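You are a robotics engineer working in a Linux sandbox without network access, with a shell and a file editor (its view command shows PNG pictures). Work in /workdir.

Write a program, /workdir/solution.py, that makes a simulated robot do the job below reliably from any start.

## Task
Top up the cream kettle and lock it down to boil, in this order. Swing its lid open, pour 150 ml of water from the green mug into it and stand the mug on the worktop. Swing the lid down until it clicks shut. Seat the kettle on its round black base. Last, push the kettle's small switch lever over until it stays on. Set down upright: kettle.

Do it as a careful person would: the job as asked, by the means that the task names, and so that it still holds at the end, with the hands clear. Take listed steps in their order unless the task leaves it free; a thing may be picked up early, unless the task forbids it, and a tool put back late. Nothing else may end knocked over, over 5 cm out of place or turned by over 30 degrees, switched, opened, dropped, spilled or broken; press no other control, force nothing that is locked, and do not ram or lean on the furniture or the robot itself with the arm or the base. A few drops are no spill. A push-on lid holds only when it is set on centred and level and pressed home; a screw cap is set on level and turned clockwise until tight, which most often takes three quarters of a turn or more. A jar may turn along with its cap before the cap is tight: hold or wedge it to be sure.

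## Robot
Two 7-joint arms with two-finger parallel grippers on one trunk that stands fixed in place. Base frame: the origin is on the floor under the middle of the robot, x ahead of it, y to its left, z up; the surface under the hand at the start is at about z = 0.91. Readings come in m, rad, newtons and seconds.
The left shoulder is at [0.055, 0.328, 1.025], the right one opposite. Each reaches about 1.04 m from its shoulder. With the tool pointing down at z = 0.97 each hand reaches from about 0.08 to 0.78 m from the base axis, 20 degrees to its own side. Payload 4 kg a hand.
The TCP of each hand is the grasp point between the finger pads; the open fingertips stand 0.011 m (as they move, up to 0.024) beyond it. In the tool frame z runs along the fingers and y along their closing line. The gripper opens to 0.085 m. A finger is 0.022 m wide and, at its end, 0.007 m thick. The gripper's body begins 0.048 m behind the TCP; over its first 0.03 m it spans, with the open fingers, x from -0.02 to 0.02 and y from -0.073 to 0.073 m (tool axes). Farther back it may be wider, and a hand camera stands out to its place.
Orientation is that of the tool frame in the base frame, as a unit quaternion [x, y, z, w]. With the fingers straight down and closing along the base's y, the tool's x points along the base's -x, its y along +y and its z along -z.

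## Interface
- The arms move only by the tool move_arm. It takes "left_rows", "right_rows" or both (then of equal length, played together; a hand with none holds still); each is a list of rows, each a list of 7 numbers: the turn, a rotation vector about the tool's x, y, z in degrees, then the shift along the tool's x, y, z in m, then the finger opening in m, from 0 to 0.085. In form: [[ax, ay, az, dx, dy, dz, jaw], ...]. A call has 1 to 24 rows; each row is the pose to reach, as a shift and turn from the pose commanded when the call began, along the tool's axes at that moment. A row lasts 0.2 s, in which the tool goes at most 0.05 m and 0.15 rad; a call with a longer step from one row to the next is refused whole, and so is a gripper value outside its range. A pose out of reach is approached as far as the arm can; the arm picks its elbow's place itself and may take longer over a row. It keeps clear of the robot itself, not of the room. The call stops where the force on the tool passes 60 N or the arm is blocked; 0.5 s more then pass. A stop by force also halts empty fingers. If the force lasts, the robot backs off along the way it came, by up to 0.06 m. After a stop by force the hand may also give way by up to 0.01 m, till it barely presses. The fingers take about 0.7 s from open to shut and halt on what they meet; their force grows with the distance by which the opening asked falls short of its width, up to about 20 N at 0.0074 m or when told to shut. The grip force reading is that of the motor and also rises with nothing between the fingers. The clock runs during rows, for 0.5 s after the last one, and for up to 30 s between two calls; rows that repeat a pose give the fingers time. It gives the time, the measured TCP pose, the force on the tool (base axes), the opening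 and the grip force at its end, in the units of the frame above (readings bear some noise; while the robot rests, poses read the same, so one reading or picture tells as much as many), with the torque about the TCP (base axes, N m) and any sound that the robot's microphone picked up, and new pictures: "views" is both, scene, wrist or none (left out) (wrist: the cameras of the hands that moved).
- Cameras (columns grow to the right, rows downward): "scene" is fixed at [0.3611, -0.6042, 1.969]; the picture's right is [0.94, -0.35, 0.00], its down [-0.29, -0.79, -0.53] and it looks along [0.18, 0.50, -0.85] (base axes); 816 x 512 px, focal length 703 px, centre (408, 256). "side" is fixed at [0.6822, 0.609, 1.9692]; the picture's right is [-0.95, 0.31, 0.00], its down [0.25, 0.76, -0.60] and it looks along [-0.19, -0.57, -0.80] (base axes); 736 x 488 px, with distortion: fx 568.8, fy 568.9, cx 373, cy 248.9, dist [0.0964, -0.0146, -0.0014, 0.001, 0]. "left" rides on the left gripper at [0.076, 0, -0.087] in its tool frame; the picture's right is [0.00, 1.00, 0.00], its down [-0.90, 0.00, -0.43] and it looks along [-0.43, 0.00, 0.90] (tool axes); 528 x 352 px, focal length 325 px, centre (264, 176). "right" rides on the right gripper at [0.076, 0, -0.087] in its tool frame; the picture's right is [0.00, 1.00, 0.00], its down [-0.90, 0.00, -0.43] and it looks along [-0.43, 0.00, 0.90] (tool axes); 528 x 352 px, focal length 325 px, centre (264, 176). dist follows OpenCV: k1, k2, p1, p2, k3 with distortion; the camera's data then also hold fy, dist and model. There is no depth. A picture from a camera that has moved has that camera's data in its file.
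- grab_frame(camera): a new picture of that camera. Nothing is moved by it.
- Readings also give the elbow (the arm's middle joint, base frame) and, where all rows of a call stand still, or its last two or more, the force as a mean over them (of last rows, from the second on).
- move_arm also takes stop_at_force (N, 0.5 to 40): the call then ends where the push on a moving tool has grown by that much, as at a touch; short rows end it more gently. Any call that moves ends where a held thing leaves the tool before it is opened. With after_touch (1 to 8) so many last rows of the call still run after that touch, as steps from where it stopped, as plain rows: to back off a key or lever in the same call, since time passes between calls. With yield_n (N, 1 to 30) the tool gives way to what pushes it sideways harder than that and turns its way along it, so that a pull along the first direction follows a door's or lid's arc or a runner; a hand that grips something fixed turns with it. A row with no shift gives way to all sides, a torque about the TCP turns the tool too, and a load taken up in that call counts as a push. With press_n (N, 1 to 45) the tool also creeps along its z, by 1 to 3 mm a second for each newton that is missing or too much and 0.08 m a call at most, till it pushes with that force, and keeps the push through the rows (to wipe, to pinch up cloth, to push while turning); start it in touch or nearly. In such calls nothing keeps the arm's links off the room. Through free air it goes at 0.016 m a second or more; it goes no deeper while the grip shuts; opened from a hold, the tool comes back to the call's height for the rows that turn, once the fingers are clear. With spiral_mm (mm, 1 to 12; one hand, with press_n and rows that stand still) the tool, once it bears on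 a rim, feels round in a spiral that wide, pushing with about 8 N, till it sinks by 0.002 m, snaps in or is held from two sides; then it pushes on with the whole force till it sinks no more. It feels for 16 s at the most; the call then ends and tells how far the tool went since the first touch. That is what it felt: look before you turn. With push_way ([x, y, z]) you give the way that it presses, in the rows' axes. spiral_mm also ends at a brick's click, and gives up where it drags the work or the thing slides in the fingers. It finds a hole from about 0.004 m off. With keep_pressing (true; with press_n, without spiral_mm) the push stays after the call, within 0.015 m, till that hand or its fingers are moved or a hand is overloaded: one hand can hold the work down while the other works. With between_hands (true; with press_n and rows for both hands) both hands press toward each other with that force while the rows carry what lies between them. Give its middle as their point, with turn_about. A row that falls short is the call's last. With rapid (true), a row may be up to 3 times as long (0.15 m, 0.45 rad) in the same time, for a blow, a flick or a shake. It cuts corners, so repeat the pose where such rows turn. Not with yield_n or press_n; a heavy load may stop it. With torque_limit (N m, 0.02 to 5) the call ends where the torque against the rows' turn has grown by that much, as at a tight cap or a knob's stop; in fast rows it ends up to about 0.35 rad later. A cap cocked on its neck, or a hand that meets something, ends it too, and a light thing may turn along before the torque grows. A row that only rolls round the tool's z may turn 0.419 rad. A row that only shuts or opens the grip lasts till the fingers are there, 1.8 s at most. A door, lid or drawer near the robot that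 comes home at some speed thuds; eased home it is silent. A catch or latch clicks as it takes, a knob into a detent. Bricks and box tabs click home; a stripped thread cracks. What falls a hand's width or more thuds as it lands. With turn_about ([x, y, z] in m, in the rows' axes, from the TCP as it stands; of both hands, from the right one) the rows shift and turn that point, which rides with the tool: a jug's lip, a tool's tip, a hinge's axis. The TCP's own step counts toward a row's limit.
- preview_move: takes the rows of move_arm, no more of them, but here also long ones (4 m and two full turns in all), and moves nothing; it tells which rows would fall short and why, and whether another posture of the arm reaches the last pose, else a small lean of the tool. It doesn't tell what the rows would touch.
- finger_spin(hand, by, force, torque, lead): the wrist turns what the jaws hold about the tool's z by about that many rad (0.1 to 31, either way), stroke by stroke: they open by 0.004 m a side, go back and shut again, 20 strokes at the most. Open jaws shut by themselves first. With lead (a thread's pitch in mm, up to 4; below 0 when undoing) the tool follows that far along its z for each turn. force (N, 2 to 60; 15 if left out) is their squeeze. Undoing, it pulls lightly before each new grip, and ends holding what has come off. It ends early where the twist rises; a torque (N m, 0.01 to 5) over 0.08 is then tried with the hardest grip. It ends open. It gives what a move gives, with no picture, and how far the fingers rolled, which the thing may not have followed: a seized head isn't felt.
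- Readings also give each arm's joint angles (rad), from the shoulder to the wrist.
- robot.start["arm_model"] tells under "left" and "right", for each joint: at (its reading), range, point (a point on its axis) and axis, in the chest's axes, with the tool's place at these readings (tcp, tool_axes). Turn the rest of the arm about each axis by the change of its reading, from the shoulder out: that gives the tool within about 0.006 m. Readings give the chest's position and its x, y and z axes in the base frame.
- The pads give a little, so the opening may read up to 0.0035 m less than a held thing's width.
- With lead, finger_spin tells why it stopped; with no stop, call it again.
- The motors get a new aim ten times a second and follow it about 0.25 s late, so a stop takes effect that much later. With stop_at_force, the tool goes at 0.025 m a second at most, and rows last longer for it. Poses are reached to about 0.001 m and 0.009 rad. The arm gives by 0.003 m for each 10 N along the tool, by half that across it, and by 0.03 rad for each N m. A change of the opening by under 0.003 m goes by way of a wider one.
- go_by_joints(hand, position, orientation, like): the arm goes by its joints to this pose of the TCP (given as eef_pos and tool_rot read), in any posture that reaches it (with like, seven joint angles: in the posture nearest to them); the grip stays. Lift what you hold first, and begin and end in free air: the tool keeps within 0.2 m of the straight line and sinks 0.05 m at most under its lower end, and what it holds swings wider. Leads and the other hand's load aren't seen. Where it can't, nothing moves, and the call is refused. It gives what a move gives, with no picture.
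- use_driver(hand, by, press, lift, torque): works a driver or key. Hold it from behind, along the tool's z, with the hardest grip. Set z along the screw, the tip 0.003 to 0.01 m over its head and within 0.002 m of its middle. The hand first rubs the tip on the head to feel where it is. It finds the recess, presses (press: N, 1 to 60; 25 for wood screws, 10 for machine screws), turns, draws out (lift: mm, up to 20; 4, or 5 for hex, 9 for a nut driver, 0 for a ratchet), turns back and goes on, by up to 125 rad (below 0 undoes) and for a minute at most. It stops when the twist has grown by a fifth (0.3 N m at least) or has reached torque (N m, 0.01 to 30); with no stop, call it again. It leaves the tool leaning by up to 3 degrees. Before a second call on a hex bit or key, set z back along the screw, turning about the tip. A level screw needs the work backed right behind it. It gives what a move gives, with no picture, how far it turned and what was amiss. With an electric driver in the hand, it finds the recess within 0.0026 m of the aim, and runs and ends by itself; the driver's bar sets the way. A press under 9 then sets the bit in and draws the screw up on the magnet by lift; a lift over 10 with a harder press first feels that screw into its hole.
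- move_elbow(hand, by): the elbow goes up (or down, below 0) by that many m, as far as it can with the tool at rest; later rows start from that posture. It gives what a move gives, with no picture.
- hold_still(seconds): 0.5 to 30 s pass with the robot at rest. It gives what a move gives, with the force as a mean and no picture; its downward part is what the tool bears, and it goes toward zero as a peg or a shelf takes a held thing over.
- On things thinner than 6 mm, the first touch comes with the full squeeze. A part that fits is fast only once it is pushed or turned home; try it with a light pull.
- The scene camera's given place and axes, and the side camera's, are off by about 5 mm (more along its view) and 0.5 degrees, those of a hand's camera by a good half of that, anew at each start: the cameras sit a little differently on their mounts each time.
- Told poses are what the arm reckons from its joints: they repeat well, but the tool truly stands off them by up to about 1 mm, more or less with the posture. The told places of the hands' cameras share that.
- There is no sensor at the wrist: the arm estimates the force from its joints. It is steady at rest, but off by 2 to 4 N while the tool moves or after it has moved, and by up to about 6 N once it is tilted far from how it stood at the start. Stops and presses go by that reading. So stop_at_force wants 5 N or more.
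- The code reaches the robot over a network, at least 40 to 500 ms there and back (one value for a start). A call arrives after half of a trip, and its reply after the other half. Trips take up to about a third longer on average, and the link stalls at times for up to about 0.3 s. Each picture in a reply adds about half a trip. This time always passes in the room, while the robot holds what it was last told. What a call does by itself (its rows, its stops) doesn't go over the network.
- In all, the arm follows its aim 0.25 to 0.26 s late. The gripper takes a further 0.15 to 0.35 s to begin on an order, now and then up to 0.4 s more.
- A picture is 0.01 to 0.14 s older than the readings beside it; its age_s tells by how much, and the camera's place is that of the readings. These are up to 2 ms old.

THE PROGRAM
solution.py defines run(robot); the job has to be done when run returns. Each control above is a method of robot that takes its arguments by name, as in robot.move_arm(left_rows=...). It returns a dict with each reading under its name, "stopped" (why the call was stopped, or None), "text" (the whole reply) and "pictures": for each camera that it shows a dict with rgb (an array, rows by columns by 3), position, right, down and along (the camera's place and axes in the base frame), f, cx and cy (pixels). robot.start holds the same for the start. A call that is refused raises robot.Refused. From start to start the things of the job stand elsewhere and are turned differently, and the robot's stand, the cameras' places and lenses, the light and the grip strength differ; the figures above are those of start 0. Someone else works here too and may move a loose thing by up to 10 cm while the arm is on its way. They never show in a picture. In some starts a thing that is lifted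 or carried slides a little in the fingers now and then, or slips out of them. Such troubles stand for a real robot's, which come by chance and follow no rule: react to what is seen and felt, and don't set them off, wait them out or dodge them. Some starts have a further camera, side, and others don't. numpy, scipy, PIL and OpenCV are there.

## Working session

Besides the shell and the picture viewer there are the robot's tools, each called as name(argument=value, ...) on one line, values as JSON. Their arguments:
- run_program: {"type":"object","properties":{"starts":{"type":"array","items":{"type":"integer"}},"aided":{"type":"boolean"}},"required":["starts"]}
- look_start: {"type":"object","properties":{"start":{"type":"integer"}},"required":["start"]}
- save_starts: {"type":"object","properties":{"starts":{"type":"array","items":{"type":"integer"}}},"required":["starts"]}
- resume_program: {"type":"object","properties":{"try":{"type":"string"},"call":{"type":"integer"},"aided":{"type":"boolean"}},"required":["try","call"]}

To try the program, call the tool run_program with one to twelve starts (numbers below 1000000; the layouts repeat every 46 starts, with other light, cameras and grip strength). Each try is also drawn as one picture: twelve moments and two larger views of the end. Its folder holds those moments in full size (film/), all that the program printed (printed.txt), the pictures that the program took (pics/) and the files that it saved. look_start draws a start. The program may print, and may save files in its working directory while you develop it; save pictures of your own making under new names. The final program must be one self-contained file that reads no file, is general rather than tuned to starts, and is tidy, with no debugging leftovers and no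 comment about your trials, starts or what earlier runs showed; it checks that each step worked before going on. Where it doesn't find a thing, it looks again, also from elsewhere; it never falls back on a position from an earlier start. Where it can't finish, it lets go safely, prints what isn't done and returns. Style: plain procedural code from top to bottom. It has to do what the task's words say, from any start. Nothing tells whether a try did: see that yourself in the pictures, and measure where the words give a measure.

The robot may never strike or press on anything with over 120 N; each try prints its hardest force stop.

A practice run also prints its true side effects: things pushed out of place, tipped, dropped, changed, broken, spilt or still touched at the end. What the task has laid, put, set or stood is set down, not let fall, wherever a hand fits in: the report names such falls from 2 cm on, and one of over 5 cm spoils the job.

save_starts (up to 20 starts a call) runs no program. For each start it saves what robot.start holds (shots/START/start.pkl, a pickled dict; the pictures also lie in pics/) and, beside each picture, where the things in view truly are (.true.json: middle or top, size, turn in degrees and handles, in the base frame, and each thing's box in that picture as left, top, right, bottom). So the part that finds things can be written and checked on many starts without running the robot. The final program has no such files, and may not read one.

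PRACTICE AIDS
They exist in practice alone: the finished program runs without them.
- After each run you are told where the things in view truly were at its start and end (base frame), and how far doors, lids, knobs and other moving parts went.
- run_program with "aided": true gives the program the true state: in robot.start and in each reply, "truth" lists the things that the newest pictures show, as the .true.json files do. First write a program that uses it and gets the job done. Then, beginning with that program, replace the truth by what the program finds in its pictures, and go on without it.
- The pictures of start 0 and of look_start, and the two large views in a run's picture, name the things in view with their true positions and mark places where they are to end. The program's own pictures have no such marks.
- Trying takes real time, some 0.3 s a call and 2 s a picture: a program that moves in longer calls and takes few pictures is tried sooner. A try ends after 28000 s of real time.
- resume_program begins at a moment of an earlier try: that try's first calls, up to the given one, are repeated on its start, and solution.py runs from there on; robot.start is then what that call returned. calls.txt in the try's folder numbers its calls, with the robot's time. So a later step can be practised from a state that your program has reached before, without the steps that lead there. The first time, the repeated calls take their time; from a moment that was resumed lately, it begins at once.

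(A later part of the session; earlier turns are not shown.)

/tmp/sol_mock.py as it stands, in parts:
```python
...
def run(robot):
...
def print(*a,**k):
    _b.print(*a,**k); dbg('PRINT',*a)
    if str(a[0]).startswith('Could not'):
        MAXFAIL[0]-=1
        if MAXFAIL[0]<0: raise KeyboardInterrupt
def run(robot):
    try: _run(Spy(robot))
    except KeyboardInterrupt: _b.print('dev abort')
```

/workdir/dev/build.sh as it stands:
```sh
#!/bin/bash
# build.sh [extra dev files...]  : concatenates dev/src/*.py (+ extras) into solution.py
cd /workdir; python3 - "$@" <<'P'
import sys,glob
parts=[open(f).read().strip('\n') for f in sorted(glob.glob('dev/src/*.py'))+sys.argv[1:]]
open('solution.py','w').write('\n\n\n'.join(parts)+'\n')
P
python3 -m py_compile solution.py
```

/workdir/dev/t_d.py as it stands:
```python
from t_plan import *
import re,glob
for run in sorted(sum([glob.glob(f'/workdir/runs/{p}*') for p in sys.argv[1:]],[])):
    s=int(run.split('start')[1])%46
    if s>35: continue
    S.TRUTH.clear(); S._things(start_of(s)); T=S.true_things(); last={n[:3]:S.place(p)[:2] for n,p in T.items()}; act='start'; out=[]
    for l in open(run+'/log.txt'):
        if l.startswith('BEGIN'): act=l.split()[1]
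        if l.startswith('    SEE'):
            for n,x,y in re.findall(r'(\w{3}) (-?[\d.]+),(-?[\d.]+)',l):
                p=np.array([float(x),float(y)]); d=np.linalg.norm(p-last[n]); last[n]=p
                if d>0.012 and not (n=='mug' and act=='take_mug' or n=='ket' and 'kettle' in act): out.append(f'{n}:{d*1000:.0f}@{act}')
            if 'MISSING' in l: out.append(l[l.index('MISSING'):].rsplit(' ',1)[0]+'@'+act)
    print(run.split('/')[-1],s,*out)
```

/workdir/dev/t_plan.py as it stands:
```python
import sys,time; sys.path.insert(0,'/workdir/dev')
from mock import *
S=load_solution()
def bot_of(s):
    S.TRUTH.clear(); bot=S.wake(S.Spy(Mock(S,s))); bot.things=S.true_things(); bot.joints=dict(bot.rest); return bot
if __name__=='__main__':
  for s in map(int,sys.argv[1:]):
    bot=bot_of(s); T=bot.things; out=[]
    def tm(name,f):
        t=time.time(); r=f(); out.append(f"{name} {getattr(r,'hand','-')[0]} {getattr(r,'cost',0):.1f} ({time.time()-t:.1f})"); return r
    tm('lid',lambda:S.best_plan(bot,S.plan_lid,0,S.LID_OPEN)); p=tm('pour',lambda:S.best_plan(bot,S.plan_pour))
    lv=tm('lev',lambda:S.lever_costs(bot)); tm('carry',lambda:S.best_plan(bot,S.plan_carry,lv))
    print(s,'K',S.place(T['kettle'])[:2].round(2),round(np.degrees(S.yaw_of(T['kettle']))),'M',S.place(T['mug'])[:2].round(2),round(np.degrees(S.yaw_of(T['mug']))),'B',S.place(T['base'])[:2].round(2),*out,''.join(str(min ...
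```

run_program(starts=[376251,578517,824204,158309,869700,380446,24361,331274,619834,425899,279068,591641])

```text
start 376251: the program ran to its end; ended at 460 s after 252 calls; force stops 0; side effects: none; picture: runs/042_start376251/film.png
truly, at the start (base frame, m): kettle lid middle [0.62, -0.17, 1.109], turned to -0.0 degrees (shut 0.0, open 82.0); mug middle [0.557, 0.163, 0.957], turned -64.0 degrees; kettle middle [0.593, -0.161, 1.008], turned 164.0 degrees; left kitchen unit worktop top [0.738, -0.097, 0.91], turned -90.0 degrees; kettle base top [0.764, 0.141, 0.927], turned 19.0 degrees; kettle switch middle [0.596, -0.062, 0.932], turned to -0.0 degrees (shut 0.0, open 14.0); microwave power dial middle [0.56, 0.427, 1.044], turned to 180.0 degrees (shut 0.0, open 180.0); microwave timer dial middle [0.56, 0.427, 0.947], turned to 0.0 degrees (shut 0.0, open 300.0); microwave door middle [0.588, 0.656, 0.991], turned to 0.0 degrees (shut 0.0, open 100.0)
truly, at the end (base frame, m): kettle lid middle [0.767, 0.137, 1.125], turned to -0.0 degrees (shut 0.0, open 82.0); mug middle [0.544, 0.188, 0.957], turned 39.0 degrees; kettle middle [0.771, 0.11, 1.024], turned -80.0 degrees; left kitchen unit worktop top [0.738, -0.097, 0.91], turned -90.0 degrees; kettle switch middle [0.681, 0.07, 0.939], turned to 14.0 degrees (shut 0.0, open 14.0); microwave power dial middle [0.56, 0.427, 1.044], turned to 180.0 degrees (shut 0.0, open 180.0); microwave timer dial middle [0.56, 0.427, 0.947], turned to 0.0 degrees (shut 0.0, open 300.0); microwave door middle [0.588, 0.656, 0.991], turned to 0.0 degrees (shut 0.0, open 100.0)
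truly, parts that move: kettle lid turns from 0 (shut) to 82 (open) degrees: -0 at the start, -0 to 82 on the way, -0 at the end; kettle switch turns from 0 (shut) to 14 (open) degrees: -0 at the start, -0 to 14 on the way, 14 at the end; microwave power dial turns from 0 (shut) to 180 (open) degrees: 180 at the start, 180 to 180 on the way, 180 at the end; microwave timer dial turns from 0 (shut) to 300 (open) degrees: 0 at the start, 0 to 0 on the way, 0 at the end; microwave door turns from 0 (shut) to 100 (open) degrees: 0 at the start, 0 to 0 on the way, 0 at the end
Done, with 145 ml poured.

start 578517: the program ran to its end; ended at 359 s after 177 calls; force stops 0; side effects: none; picture: runs/042_start578517/film.png
truly, at the start (base frame, m): kettle lid middle [0.808, -0.215, 1.109], turned to -0.0 degrees (shut 0.0, open 82.0); mug middle [0.41, 0.201, 0.957], turned 57.0 degrees; kettle middle [0.796, -0.24, 1.008], turned -115.0 degrees; left kitchen unit worktop top [0.588, -0.047, 0.91], turned -90.0 degrees; kettle base top [0.691, 0.213, 0.927], turned 99.0 degrees; kettle switch middle [0.698, -0.221, 0.932], turned to -0.0 degrees (shut 0.0, open 14.0); microwave power dial middle [0.41, 0.477, 1.044], turned to 180.0 degrees (shut 0.0, open 180.0); microwave timer dial middle [0.41, 0.477, 0.947], turned to 0.0 degrees (shut 0.0, open 300.0); kettle base middle [0.691, 0.213, 0.921], turned -81.0 degrees; microwave door middle [0.438, 0.706, 0.991], turned to 0.0 degrees (shut 0.0, open 100.0)
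truly, at the end (base frame, m): kettle lid middle [0.694, 0.21, 1.125], turned to -0.0 degrees (shut 0.0, open 82.0); mug middle [0.411, 0.201, 0.957], turned 52.0 degrees; kettle middle [0.707, 0.185, 1.024], turned -61.0 degrees; left kitchen unit worktop top [0.588, -0.047, 0.91], turned -90.0 degrees; kettle base top [0.691, 0.213, 0.927], turned 99.0 degrees; kettle switch middle [0.635, 0.118, 0.939], turned to 14.0 degrees (shut 0.0, open 14.0); microwave power dial middle [0.41, 0.477, 1.044], turned to 180.0 degrees (shut 0.0, open 180.0); microwave timer dial middle [0.41, 0.477, 0.947], turned to 0.0 degrees (shut 0.0, open 300.0); microwave door middle [0.438, 0.706, 0.991], turned to 0.0 degrees (shut 0.0, open 100.0)
truly, parts that move: kettle lid turns from 0 (shut) to 82 (open) degrees: -0 at the start, -0 to 82 on the way, -0 at the end; kettle switch turns from 0 (shut) to 14 (open) degrees: -0 at the start, -0 to 14 on the way, 14 at the end; microwave power dial turns from 0 (shut) to 180 (open) degrees: 180 at the start, 180 to 180 on the way, 180 at the end; microwave timer dial turns from 0 (shut) to 300 (open) degrees: 0 at the start, 0 to 0 on the way, 0 at the end; microwave door turns from 0 (shut) to 100 (open) degrees: 0 at the start, 0 to 0 on the way, 0 at the end; tap spout turns from 0 (shut) to 60 (open) degrees: 0 at the start, 0 to 0 on the way, 0 at the end
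no side
Done, with 146 ml poured.

start 824204: the program ran to its end; ended at 485 s after 222 calls; force stops 0; side effects: none; picture: runs/042_start824204/film.png
truly, at the start (base frame, m): kettle lid middle [0.786, -0.354, 1.109], turned to -0.0 degrees (shut 0.0, open 82.0); mug middle [0.423, 0.022, 0.957], turned 4.0 degrees; kettle middle [0.772, -0.33, 1.008], turned 120.0 degrees; left kitchen unit worktop top [0.638, -0.047, 0.91], turned -90.0 degrees; kettle base top [0.694, 0.108, 0.927], turned 127.0 degrees; kettle switch middle [0.844, -0.261, 0.932], turned to -0.0 degrees (shut 0.0, open 14.0); microwave power dial middle [0.46, 0.477, 1.044], turned to 180.0 degrees (shut 0.0, open 180.0); microwave timer dial middle [0.46, 0.477, 0.947], turned to 0.0 degrees (shut 0.0, open 300.0); microwave door middle [0.488, 0.706, 0.991], turned to 0.0 degrees (shut 0.0, open 100.0); kettle base middle [0.694, 0.108, 0.921], turned -53.0 degrees
truly, at the end (base frame, m): kettle lid middle [0.697, 0.105, 1.125], turned to -0.0 degrees (shut 0.0, open 82.0); mug middle [0.548, 0.194, 0.957], turned 49.0 degrees; kettle middle [0.701, 0.077, 1.024], turned -80.0 degrees; left kitchen unit worktop top [0.638, -0.047, 0.91], turned -90.0 degrees; kettle base top [0.694, 0.108, 0.927], turned 127.0 degrees; kettle switch middle [0.611, 0.038, 0.939], turned to 14.0 degrees (shut 0.0, open 14.0); microwave power dial middle [0.46, 0.477, 1.044], turned to 180.0 degrees (shut 0.0, open 180.0); microwave timer dial middle [0.46, 0.477, 0.947], turned to 0.0 degrees (shut 0.0, open 300.0); microwave door middle [0.488, 0.706, 0.991], turned to 0.0 degrees (shut 0.0, open 100.0)
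truly, parts that move: kettle lid turns from 0 (shut) to 82 (open) degrees: -0 at the start, -0 to 82 on the way, -0 at the end; kettle switch turns from 0 (shut) to 14 (open) degrees: -0 at the start, -0 to 14 on the way, 14 at the end; microwave power dial turns from 0 (shut) to 180 (open) degrees: 180 at the start, 180 to 180 on the way, 180 at the end; microwave timer dial turns from 0 (shut) to 300 (open) degrees: 0 at the start, 0 to 0 on the way, 0 at the end; microwave door turns from 0 (shut) to 100 (open) degrees: 0 at the start, 0 to 0 on the way, 0 at the end
no side
Done, with 151 ml poured.

start 158309: the program ran to its end; ended at 426 s after 220 calls; force stops 0; side effects: none; picture: runs/042_start158309/film.png
truly, at the start (base frame, m): kettle lid middle [0.5, -0.219, 1.109], turned to -0.0 degrees (shut 0.0, open 82.0); mug middle [0.379, 0.084, 0.957], turned 165.0 degrees; kettle middle [0.51, -0.192, 1.008], turned 70.0 degrees; left kitchen unit worktop top [0.588, -0.097, 0.91], turned -90.0 degrees; kettle base top [0.717, 0.192, 0.927], turned -63.0 degrees; kettle switch middle [0.609, -0.203, 0.932], turned to -0.0 degrees (shut 0.0, open 14.0); microwave power dial middle [0.41, 0.427, 1.044], turned to 180.0 degrees (shut 0.0, open 180.0); microwave timer dial middle [0.41, 0.427, 0.947], turned to 0.0 degrees (shut 0.0, open 300.0); microwave door middle [0.438, 0.656, 0.991], turned to 0.0 degrees (shut 0.0, open 100.0); kettle base middle [0.717, 0.192, 0.921], turned 117.0 degrees
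truly, at the end (base frame, m): kettle lid middle [0.718, 0.186, 1.125], turned to -0.0 degrees (shut 0.0, open 82.0); mug middle [0.491, 0.194, 0.957], turned 41.0 degrees; kettle middle [0.722, 0.158, 1.024], turned -80.0 degrees; left kitchen unit worktop top [0.588, -0.097, 0.91], turned -90.0 degrees; kettle base top [0.717, 0.192, 0.927], turned -63.0 degrees; kettle switch middle [0.632, 0.118, 0.938], turned to 14.0 degrees (shut 0.0, open 14.0); microwave power dial middle [0.41, 0.427, 1.044], turned to 180.0 degrees (shut 0.0, open 180.0); microwave timer dial middle [0.41, 0.427, 0.947], turned to 0.0 degrees (shut 0.0, open 300.0); microwave door middle [0.438, 0.656, 0.991], turned to 0.0 degrees (shut 0.0, open 100.0)
truly, parts that move: kettle lid turns from 0 (shut) to 82 (open) degrees: -0 at the start, -0 to 82 on the way, -0 at the end; kettle switch turns from 0 (shut) to 14 (open) degrees: -0 at the start, -0 to 14 on the way, 14 at the end; microwave power dial turns from 0 (shut) to 180 (open) degrees: 180 at the start, 180 to 180 on the way, 180 at the end; microwave timer dial turns from 0 (shut) to 300 (open) degrees: 0 at the start, 0 to 0 on the way, 0 at the end; microwave door turns from 0 (shut) to 100 (open) degrees: 0 at the start, 0 to 0 on the way, 0 at the end
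no side
Done, with 148 ml poured.

start 869700: the program ran to its end; ended at 360 s after 202 calls; force stops 0; side effects: none; picture: runs/042_start869700/film.png
truly, at the start (base frame, m): kettle lid middle [0.498, -0.25, 1.109], turned to -0.0 degrees (shut 0.0, open 82.0); mug middle [0.427, 0.203, 0.957], turned -14.0 degrees; kettle middle [0.523, -0.238, 1.008], turned 27.0 degrees; left kitchen unit worktop top [0.588, -0.097, 0.91], turned -90.0 degrees; kettle base top [0.694, 0.08, 0.927], turned -160.0 degrees; kettle switch middle [0.588, -0.313, 0.932], turned to -0.0 degrees (shut 0.0, open 14.0); microwave power dial middle [0.41, 0.427, 1.044], turned to 180.0 degrees (shut 0.0, open 180.0); microwave timer dial middle [0.41, 0.427, 0.947], turned to 0.0 degrees (shut 0.0, open 300.0); microwave door middle [0.438, 0.656, 0.991], turned to 0.0 degrees (shut 0.0, open 100.0)
truly, at the end (base frame, m): kettle lid middle [0.693, 0.074, 1.125], turned to -0.0 degrees (shut 0.0, open 82.0); mug middle [0.547, 0.194, 0.957], turned 40.0 degrees; kettle middle [0.697, 0.047, 1.024], turned -80.0 degrees; left kitchen unit worktop top [0.588, -0.097, 0.91], turned -90.0 degrees; kettle base top [0.694, 0.08, 0.927], turned -160.0 degrees; kettle switch middle [0.607, 0.008, 0.938], turned to 14.0 degrees (shut 0.0, open 14.0); microwave power dial middle [0.41, 0.427, 1.044], turned to 180.0 degrees (shut 0.0, open 180.0); microwave timer dial middle [0.41, 0.427, 0.947], turned to 0.0 degrees (shut 0.0, open 300.0); microwave door middle [0.438, 0.656, 0.991], turned to 0.0 degrees (shut 0.0, open 100.0)
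truly, parts that move: kettle lid turns from 0 (shut) to 82 (open) degrees: -0 at the start, -0 to 82 on the way, -0 at the end; kettle switch turns from 0 (shut) to 14 (open) degrees: -0 at the start, -0 to 14 on the way, 14 at the end; microwave power dial turns from 0 (shut) to 180 (open) degrees: 180 at the start, 180 to 180 on the way, 180 at the end; microwave timer dial turns from 0 (shut) to 300 (open) degrees: 0 at the start, 0 to 0 on the way, 0 at the end; microwave door turns from 0 (shut) to 100 (open) degrees: 0 at the start, 0 to 0 on the way, 0 at the end
no side
Done, with 145 ml poured.

start 380446: the program ran to its end; ended at 499 s after 220 calls; force stops 0; side effects: none; picture: runs/042_start380446/film.png
truly, at the start (base frame, m): kettle lid middle [0.627, -0.17, 1.109], turned to -0.0 degrees (shut 0.0, open 82.0); mug middle [0.336, 0.313, 0.957], turned 1.0 degrees; kettle middle [0.623, -0.142, 1.008], turned 99.0 degrees; kettle base top [0.614, 0.29, 0.927], turned 95.0 degrees; kettle switch middle [0.714, -0.102, 0.932], turned to -0.0 degrees (shut 0.0, open 14.0); microwave power dial middle [0.41, 0.527, 1.044], turned to 180.0 degrees (shut 0.0, open 180.0); microwave timer dial middle [0.41, 0.527, 0.947], turned to 0.0 degrees (shut 0.0, open 300.0); kettle base middle [0.614, 0.29, 0.921], turned -85.0 degrees; microwave door middle [0.438, 0.756, 0.991], turned to 0.0 degrees (shut 0.0, open 100.0)
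truly, at the end (base frame, m): kettle lid middle [0.618, 0.288, 1.125], turned to -0.0 degrees (shut 0.0, open 82.0); mug middle [0.491, 0.132, 0.957], turned 17.0 degrees; kettle middle [0.639, 0.27, 1.024], turned -40.0 degrees; left kitchen unit worktop top [0.588, 0.003, 0.91], turned -90.0 degrees; kettle base top [0.614, 0.29, 0.927], turned 95.0 degrees; kettle switch middle [0.595, 0.182, 0.939], turned to 14.0 degrees (shut 0.0, open 14.0); microwave power dial middle [0.41, 0.527, 1.044], turned to 180.0 degrees (shut 0.0, open 180.0); microwave timer dial middle [0.41, 0.527, 0.947], turned to 0.0 degrees (shut 0.0, open 300.0); tap spout middle [0.75, -0.67, 1.182], turned to 0.0 degrees (shut 0.0, open 60.0)
truly, parts that move: kettle lid turns from 0 (shut) to 82 (open) degrees: -0 at the start, -0 to 82 on the way, -0 at the end; kettle switch turns from 0 (shut) to 14 (open) degrees: -0 at the start, -0 to 14 on the way, 14 at the end; microwave power dial turns from 0 (shut) to 180 (open) degrees: 180 at the start, 180 to 180 on the way, 180 at the end; microwave timer dial turns from 0 (shut) to 300 (open) degrees: 0 at the start, 0 to 0 on the way, 0 at the end; microwave door turns from 0 (shut) to 100 (open) degrees: 0 at the start, 0 to 0 on the way, 0 at the end; tap spout turns from 0 (shut) to 60 (open) degrees: 0 at the start, 0 to 0 on the way, 0 at the end
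no side
Done, with 147 ml poured.

start 24361: the program ran to its end; ended at 468 s after 225 calls; force stops 0; side effects: none; picture: runs/042_start24361/film.png
truly, at the start (base frame, m): kettle lid middle [0.562, -0.296, 1.109], turned to -0.0 degrees (shut 0.0, open 82.0); mug middle [0.511, 0.006, 0.957], turned 40.0 degrees; kettle middle [0.575, -0.321, 1.008], turned -62.0 degrees; left kitchen unit worktop top [0.588, -0.047, 0.91], turned -90.0 degrees; kettle base top [0.729, 0.155, 0.927], turned -53.0 degrees; kettle switch middle [0.501, -0.388, 0.932], turned to -0.0 degrees (shut 0.0, open 14.0); microwave power dial middle [0.41, 0.477, 1.044], turned to 180.0 degrees (shut 0.0, open 180.0); microwave timer dial middle [0.41, 0.477, 0.947], turned to 0.0 degrees (shut 0.0, open 300.0); microwave door middle [0.438, 0.706, 0.991], turned to 0.0 degrees (shut 0.0, open 100.0)
truly, at the end (base frame, m): kettle lid middle [0.731, 0.151, 1.125], turned to -0.0 degrees (shut 0.0, open 82.0); mug middle [0.541, 0.186, 0.957], turned 37.0 degrees; kettle middle [0.735, 0.124, 1.024], turned -81.0 degrees; left kitchen unit worktop top [0.588, -0.047, 0.91], turned -90.0 degrees; kettle switch middle [0.644, 0.086, 0.939], turned to 14.0 degrees (shut 0.0, open 14.0); microwave power dial middle [0.41, 0.477, 1.044], turned to 180.0 degrees (shut 0.0, open 180.0); microwave timer dial middle [0.41, 0.477, 0.947], turned to 0.0 degrees (shut 0.0, open 300.0); microwave door middle [0.438, 0.706, 0.991], turned to 0.0 degrees (shut 0.0, open 100.0)
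truly, parts that move: kettle lid turns from 0 (shut) to 82 (open) degrees: -0 at the start, -0 to 82 on the way, -0 at the end; kettle switch turns from 0 (shut) to 14 (open) degrees: -0 at the start, -0 to 14 on the way, 14 at the end; microwave power dial turns from 0 (shut) to 180 (open) degrees: 180 at the start, 180 to 180 on the way, 180 at the end; microwave timer dial turns from 0 (shut) to 300 (open) degrees: 0 at the start, 0 to 0 on the way, 0 at the end; microwave door turns from 0 (shut) to 100 (open) degrees: 0 at the start, 0 to 0 on the way, 0 at the end; tap spout turns from 0 (shut) to 60 (open) degrees: 0 at the start, 0 to 0 on the way, 0 at the end
Done, with 150 ml poured.

start 331274: the program ran to its end; ended at 416 s after 222 calls; force stops 0; side effects: none; picture: runs/042_start331274/film.png
truly, at the start (base frame, m): kettle lid middle [0.702, -0.294, 1.109], turned to -0.0 degrees (shut 0.0, open 82.0); mug middle [0.505, 0.138, 0.957], turned 109.0 degrees; kettle middle [0.726, -0.28, 1.008], turned 31.0 degrees; left kitchen unit worktop top [0.588, -0.047, 0.91], turned -90.0 degrees; kettle base top [0.713, 0.075, 0.927], turned 2.0 degrees; kettle switch middle [0.796, -0.351, 0.932], turned to -0.0 degrees (shut 0.0, open 14.0); microwave power dial middle [0.41, 0.477, 1.044], turned to 180.0 degrees (shut 0.0, open 180.0); microwave timer dial middle [0.41, 0.477, 0.947], turned to 0.0 degrees (shut 0.0, open 300.0); microwave door middle [0.438, 0.706, 0.991], turned to 0.0 degrees (shut 0.0, open 100.0)
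truly, at the end (base frame, m): kettle lid middle [0.716, 0.071, 1.125], turned to -0.0 degrees (shut 0.0, open 82.0); mug middle [0.543, 0.191, 0.957], turned 38.0 degrees; kettle middle [0.711, 0.043, 1.024], turned -100.0 degrees; left kitchen unit worktop top [0.588, -0.047, 0.91], turned -90.0 degrees; kettle base top [0.713, 0.075, 0.927], turned 2.0 degrees; kettle switch middle [0.612, 0.037, 0.939], turned to 14.0 degrees (shut 0.0, open 14.0); microwave power dial middle [0.41, 0.477, 1.044], turned to 180.0 degrees (shut 0.0, open 180.0); microwave timer dial middle [0.41, 0.477, 0.947], turned to 0.0 degrees (shut 0.0, open 300.0); microwave door middle [0.438, 0.706, 0.991], turned to 0.0 degrees (shut 0.0, open 100.0)
truly, parts that move: kettle lid turns from 0 (shut) to 82 (open) degrees: -0 at the start, -0 to 82 on the way, -0 at the end; kettle switch turns from 0 (shut) to 14 (open) degrees: -0 at the start, -0 to 14 on the way, 14 at the end; microwave power dial turns from 0 (shut) to 180 (open) degrees: 180 at the start, 180 to 180 on the way, 180 at the end; microwave timer dial turns from 0 (shut) to 300 (open) degrees: 0 at the start, 0 to 0 on the way, 0 at the end; microwave door turns from 0 (shut) to 100 (open) degrees: 0 at the start, 0 to 0 on the way, 0 at the end
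no side
Done, with 145 ml poured.

start 619834: the program ran to its end; ended at 441 s after 199 calls; force stops 0; side effects: none; picture: runs/042_start619834/film.png
truly, at the start (base frame, m): kettle lid middle [0.64, -0.304, 1.109], turned to -0.0 degrees (shut 0.0, open 82.0); mug middle [0.354, 0.281, 0.957], turned -20.0 degrees; kettle middle [0.626, -0.329, 1.008], turned -118.0 degrees; left kitchen unit worktop top [0.538, -0.047, 0.91], turned -90.0 degrees; kettle base top [0.549, 0.087, 0.927], turned 4.0 degrees; kettle switch middle [0.53, -0.305, 0.932], turned to -0.0 degrees (shut 0.0, open 14.0); microwave power dial middle [0.36, 0.477, 1.044], turned to 180.0 degrees (shut 0.0, open 180.0); microwave timer dial middle [0.36, 0.477, 0.947], turned to 0.0 degrees (shut 0.0, open 300.0); kettle base middle [0.549, 0.087, 0.921], turned -176.0 degrees; microwave door middle [0.388, 0.706, 0.991], turned to 0.0 degrees (shut 0.0, open 100.0)
truly, at the end (base frame, m): kettle lid middle [0.55, 0.083, 1.125], turned to -0.0 degrees (shut 0.0, open 82.0); mug middle [0.492, 0.249, 0.957], turned 37.0 degrees; kettle middle [0.545, 0.056, 1.024], turned -100.0 degrees; left kitchen unit worktop top [0.538, -0.047, 0.91], turned -90.0 degrees; kettle base top [0.549, 0.087, 0.927], turned 4.0 degrees; kettle switch middle [0.447, 0.049, 0.939], turned to 14.0 degrees (shut 0.0, open 14.0); microwave power dial middle [0.36, 0.477, 1.044], turned to 180.0 degrees (shut 0.0, open 180.0); microwave timer dial middle [0.36, 0.477, 0.947], turned to 0.0 degrees (shut 0.0, open 300.0); microwave plug middle [0.822, 0.5, 1.22], turned -90.0 degrees; tap spout middle [0.7, -0.72, 1.182], turned to 0.0 degrees (shut 0.0, open 60.0); microwave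 door middle [0.388, 0.706, 0.991], turned to 0.0 degrees (shut 0.0, open 100.0)
truly, parts that move: kettle lid turns from 0 (shut) to 82 (open) degrees: -0 at the start, -0 to 82 on the way, -0 at the end; kettle switch turns from 0 (shut) to 14 (open) degrees: -0 at the start, -0 to 14 on the way, 14 at the end; microwave power dial turns from 0 (shut) to 180 (open) degrees: 180 at the start, 180 to 180 on the way, 180 at the end; microwave timer dial turns from 0 (shut) to 300 (open) degrees: 0 at the start, 0 to 0 on the way, 0 at the end; microwave door turns from 0 (shut) to 100 (open) degrees: 0 at the start, 0 to 0 on the way, 0 at the end; tap spout turns from 0 (shut) to 60 (open) degrees: 0 at the start, 0 to 0 on the way, 0 at the end
no side
Done, with 148 ml poured.

start 425899: the program ran to its end; ended at 546 s after 276 calls; force stops 0; side effects: none; picture: runs/042_start425899/film.png
truly, at the start (base frame, m): kettle lid middle [0.596, -0.191, 1.109], turned to -0.0 degrees (shut 0.0, open 82.0); mug middle [0.57, 0.188, 0.957], turned -137.0 degrees; kettle middle [0.569, -0.182, 1.008], turned 161.0 degrees; left kitchen unit worktop top [0.738, -0.097, 0.91], turned -90.0 degrees; kettle base top [0.796, 0.12, 0.927], turned -1.0 degrees; kettle switch middle [0.578, -0.083, 0.932], turned to -0.0 degrees (shut 0.0, open 14.0); microwave power dial middle [0.56, 0.427, 1.044], turned to 180.0 degrees (shut 0.0, open 180.0); microwave timer dial middle [0.56, 0.427, 0.947], turned to 0.0 degrees (shut 0.0, open 300.0); microwave door middle [0.588, 0.656, 0.991], turned to 0.0 degrees (shut 0.0, open 100.0)
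truly, at the end (base frame, m): kettle lid middle [0.8, 0.117, 1.125], turned to -0.0 degrees (shut 0.0, open 82.0); mug middle [0.549, 0.129, 0.957], turned 19.0 degrees; kettle middle [0.804, 0.089, 1.024], turned -81.0 degrees; left kitchen unit worktop top [0.738, -0.097, 0.91], turned -90.0 degrees; kettle switch middle [0.713, 0.05, 0.939], turned to 14.0 degrees (shut 0.0, open 14.0); microwave power dial middle [0.56, 0.427, 1.044], turned to 180.0 degrees (shut 0.0, open 180.0); microwave timer dial middle [0.56, 0.427, 0.947], turned to 0.0 degrees (shut 0.0, open 300.0); microwave door middle [0.588, 0.656, 0.991], turned to 0.0 degrees (shut 0.0, open 100.0)
truly, parts that move: kettle lid turns from 0 (shut) to 82 (open) degrees: -0 at the start, -0 to 82 on the way, -0 at the end; kettle switch turns from 0 (shut) to 14 (open) degrees: -0 at the start, -0 to 14 on the way, 14 at the end; microwave power dial turns from 0 (shut) to 180 (open) degrees: 180 at the start, 180 to 180 on the way, 180 at the end; microwave timer dial turns from 0 (shut) to 300 (open) degrees: 0 at the start, 0 to 0 on the way, 0 at the end; microwave door turns from 0 (shut) to 100 (open) degrees: 0 at the start, 0 to 0 on the way, 0 at the end
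Done, with 152 ml poured.

start 279068: the program ran to its end; ended at 617 s after 274 calls; force stops 0; side effects: none; picture: runs/042_start279068/film.png
truly, at the start (base frame, m): kettle lid middle [0.452, -0.277, 1.109], turned to -0.0 degrees (shut 0.0, open 82.0); mug middle [0.564, 0.108, 0.957], turned 106.0 degrees; kettle middle [0.434, -0.256, 1.008], turned 132.0 degrees; left kitchen unit worktop top [0.638, -0.047, 0.91], turned -90.0 degrees; kettle base top [0.78, 0.102, 0.927], turned -100.0 degrees; kettle switch middle [0.489, -0.173, 0.932], turned to -0.0 degrees (shut 0.0, open 14.0); microwave power dial middle [0.46, 0.477, 1.044], turned to 180.0 degrees (shut 0.0, open 180.0); microwave timer dial middle [0.46, 0.477, 0.947], turned to 0.0 degrees (shut 0.0, open 300.0); microwave door middle [0.488, 0.706, 0.991], turned to 0.0 degrees (shut 0.0, open 100.0)
truly, at the end (base frame, m): kettle lid middle [0.774, 0.09, 1.129], turned to -0.0 degrees (shut 0.0, open 82.0); mug middle [0.546, 0.191, 0.957], turned 38.0 degrees; kettle middle [0.774, 0.068, 1.027], turned -99.0 degrees; left kitchen unit worktop top [0.638, -0.047, 0.91], turned -90.0 degrees; kettle switch middle [0.68, 0.064, 0.937], turned to 14.0 degrees (shut 0.0, open 14.0); microwave power dial middle [0.46, 0.477, 1.044], turned to 180.0 degrees (shut 0.0, open 180.0); microwave timer dial middle [0.46, 0.477, 0.947], turned to 0.0 degrees (shut 0.0, open 300.0); microwave door middle [0.488, 0.706, 0.991], turned to 0.0 degrees (shut 0.0, open 100.0)
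truly, parts that move: kettle lid turns from 0 (shut) to 82 (open) degrees: -0 at the start, -0 to 82 on the way, -0 at the end; kettle switch turns from 0 (shut) to 14 (open) degrees: -0 at the start, -0 to 14 on the way, 14 at the end; microwave power dial turns from 0 (shut) to 180 (open) degrees: 180 at the start, 180 to 180 on the way, 180 at the end; microwave timer dial turns from 0 (shut) to 300 (open) degrees: 0 at the start, 0 to 0 on the way, 0 at the end; microwave door turns from 0 (shut) to 100 (open) degrees: 0 at the start, 0 to 0 on the way, 0 at the end
Done, with 148 ml poured.

start 591641: the program ran to its end; ended at 458 s after 228 calls; force stops 0; side effects: none; picture: runs/042_start591641/film.png
truly, at the start (base frame, m): kettle lid middle [0.391, -0.35, 1.109], turned to -0.0 degrees (shut 0.0, open 82.0); mug middle [0.397, 0.095, 0.957], turned 20.0 degrees; kettle middle [0.407, -0.327, 1.008], turned 56.0 degrees; left kitchen unit worktop top [0.538, -0.097, 0.91], turned -90.0 degrees; kettle base top [0.638, 0.074, 0.927], turned 126.0 degrees; kettle switch middle [0.5, -0.362, 0.932], turned to -0.0 degrees (shut 0.0, open 14.0); microwave power dial middle [0.36, 0.427, 1.044], turned to 180.0 degrees (shut 0.0, open 180.0); microwave timer dial middle [0.36, 0.427, 0.947], turned to 0.0 degrees (shut 0.0, open 300.0); kettle base middle [0.638, 0.074, 0.921], turned -54.0 degrees; microwave plug middle [0.822, 0.45, 1.22], turned -90.0 degrees; kettle base cord middle [0.805, 0.047, 0.94]; kettle base plug middle [0.838, -0.02, 1.08], turned -90.0 degrees; microwave cord middle [0.788, 0.504, 0.949]
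truly, at the end (base frame, m): kettle lid middle [0.639, 0.071, 1.125], turned to -0.0 degrees (shut 0.0, open 82.0); mug middle [0.494, 0.193, 0.957], turned 48.0 degrees; kettle middle [0.644, 0.043, 1.024], turned -78.0 degrees; left kitchen unit worktop top [0.538, -0.097, 0.91], turned -90.0 degrees; kettle switch middle [0.556, 0.0, 0.939], turned to 14.0 degrees (shut 0.0, open 14.0); microwave power dial middle [0.36, 0.427, 1.044], turned to 180.0 degrees (shut 0.0, open 180.0); microwave timer dial middle [0.36, 0.427, 0.947], turned to 0.0 degrees (shut 0.0, open 300.0); microwave door middle [0.388, 0.656, 0.991], turned to 0.0 degrees (shut 0.0, open 100.0); microwave plug middle [0.822, 0.45, 1.22], turned -90.0 degrees
truly, parts that move: kettle lid turns from 0 (shut) to 82 (open) degrees: -0 at the start, -0 to 82 on the way, -0 at the end; kettle switch turns from 0 (shut) to 14 (open) degrees: -0 at the start, -0 to 14 on the way, 14 at the end; microwave power dial turns from 0 (shut) to 180 (open) degrees: 180 at the start, 180 to 180 on the way, 180 at the end; microwave timer dial turns from 0 (shut) to 300 (open) degrees: 0 at the start, 0 to 0 on the way, 0 at the end; microwave door turns from 0 (shut) to 100 (open) degrees: 0 at the start, 0 to 0 on the way, 0 at the end
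Done, with 144 ml poured.
```

```bash
cd /workdir/dev; cp -r src src_v8; python3 - <<'E'
s=open('t_d.py').read()
s=s.replace("act=l.split()[1]","act=l.split()[1]; k=0").replace("if l.startswith('    SEE'):","if l.startswith('    SEE'):\n            k+=1").replace("act='start';","act='start'; k=0;").replace("if d>0.012 and not (n=='mug' and act=='take_mug' or n=='ket' and 'kettle' in act)","if d>0.009 and (k<3 or not (n=='mug' and act=='take_mug' or n=='ket' and 'kettle' in act))").replace("    print(run.split","    if out: print(run.split")
open('t_d.py','w').write(s)
E
SOL=/tmp/sol_mock.py python3 t_d.py 039 04; for r in ../runs/04[12]*; do grep GAUGE $r/log.txt | tr -d '[]' | awk -v r=$(basename $r) '{m=0; for(i=4;i<=6;i++) if($i*$i>m)m=$i*$i; t=0; for(i=7;i<=9;i++) if($i*$i>t)t=$i*$i; if(m>60||t>4) print r,$0}'; done; grep -h "heard" ../runs/04*/log.txt | grep -o "heard: [a-z]*" | sort | uniq -c
./build.sh; python3 -m pyflakes ../solution.py 2>&1 | head; python3 - <<'E'
import re,ast
s=open('/workdir/solution.py').read(); t=ast.parse(s)
names=[n.name for n in t.body if isinstance(n,(ast.FunctionDef,ast.ClassDef))]+[x.id for n in t.body if isinstance(n,ast.Assign) for tg in n.targets for x in ast.walk(tg) if isinstance(x,ast.Name)]
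used=[n.id for n in ast.walk(t) if isinstance(n,ast.Name) and isinstance(n.ctx,ast.Load)]
print('unused',[n for n in names if n not in used]); L=s.split('\n'); print(len(L),[(i+1,len(l)) for i,l in enumerate(L) if len(l)>120])
E
```

```text
039_start184033 33 mug:9@carry_kettle mil:12@carry_kettle bas:11@carry_kettle
039_start92012 12 kit:9@start
041_start711634 14 mug:11@carry_kettle bas:11@carry_kettle
041_start706429     GAUGE 201.5 ml  1.6  0.1 -7.9  1.3 -0.8  0. 
041_start706429     GAUGE 199.9 ml  6.4 -2.2 -9.  -0.2 -0.2  0. 
041_start711634     GAUGE 202.3 ml  -0.5  -1.7 -12.  -1.  -0.9  0. 
042_start158309     GAUGE 200.7 ml  3.5 -0.8 -8.4  0.2 -0.5  0. 
     64 heard: click
python3.13: No module named pyflakes
unused ['run']
1580 [(350, 121), (686, 132), (812, 130), (813, 134), (830, 126), (840, 127), (843, 121), (929, 125), (978, 122), (1012, 121), (1021, 121), (1053, 125), (1144, 121)]
```

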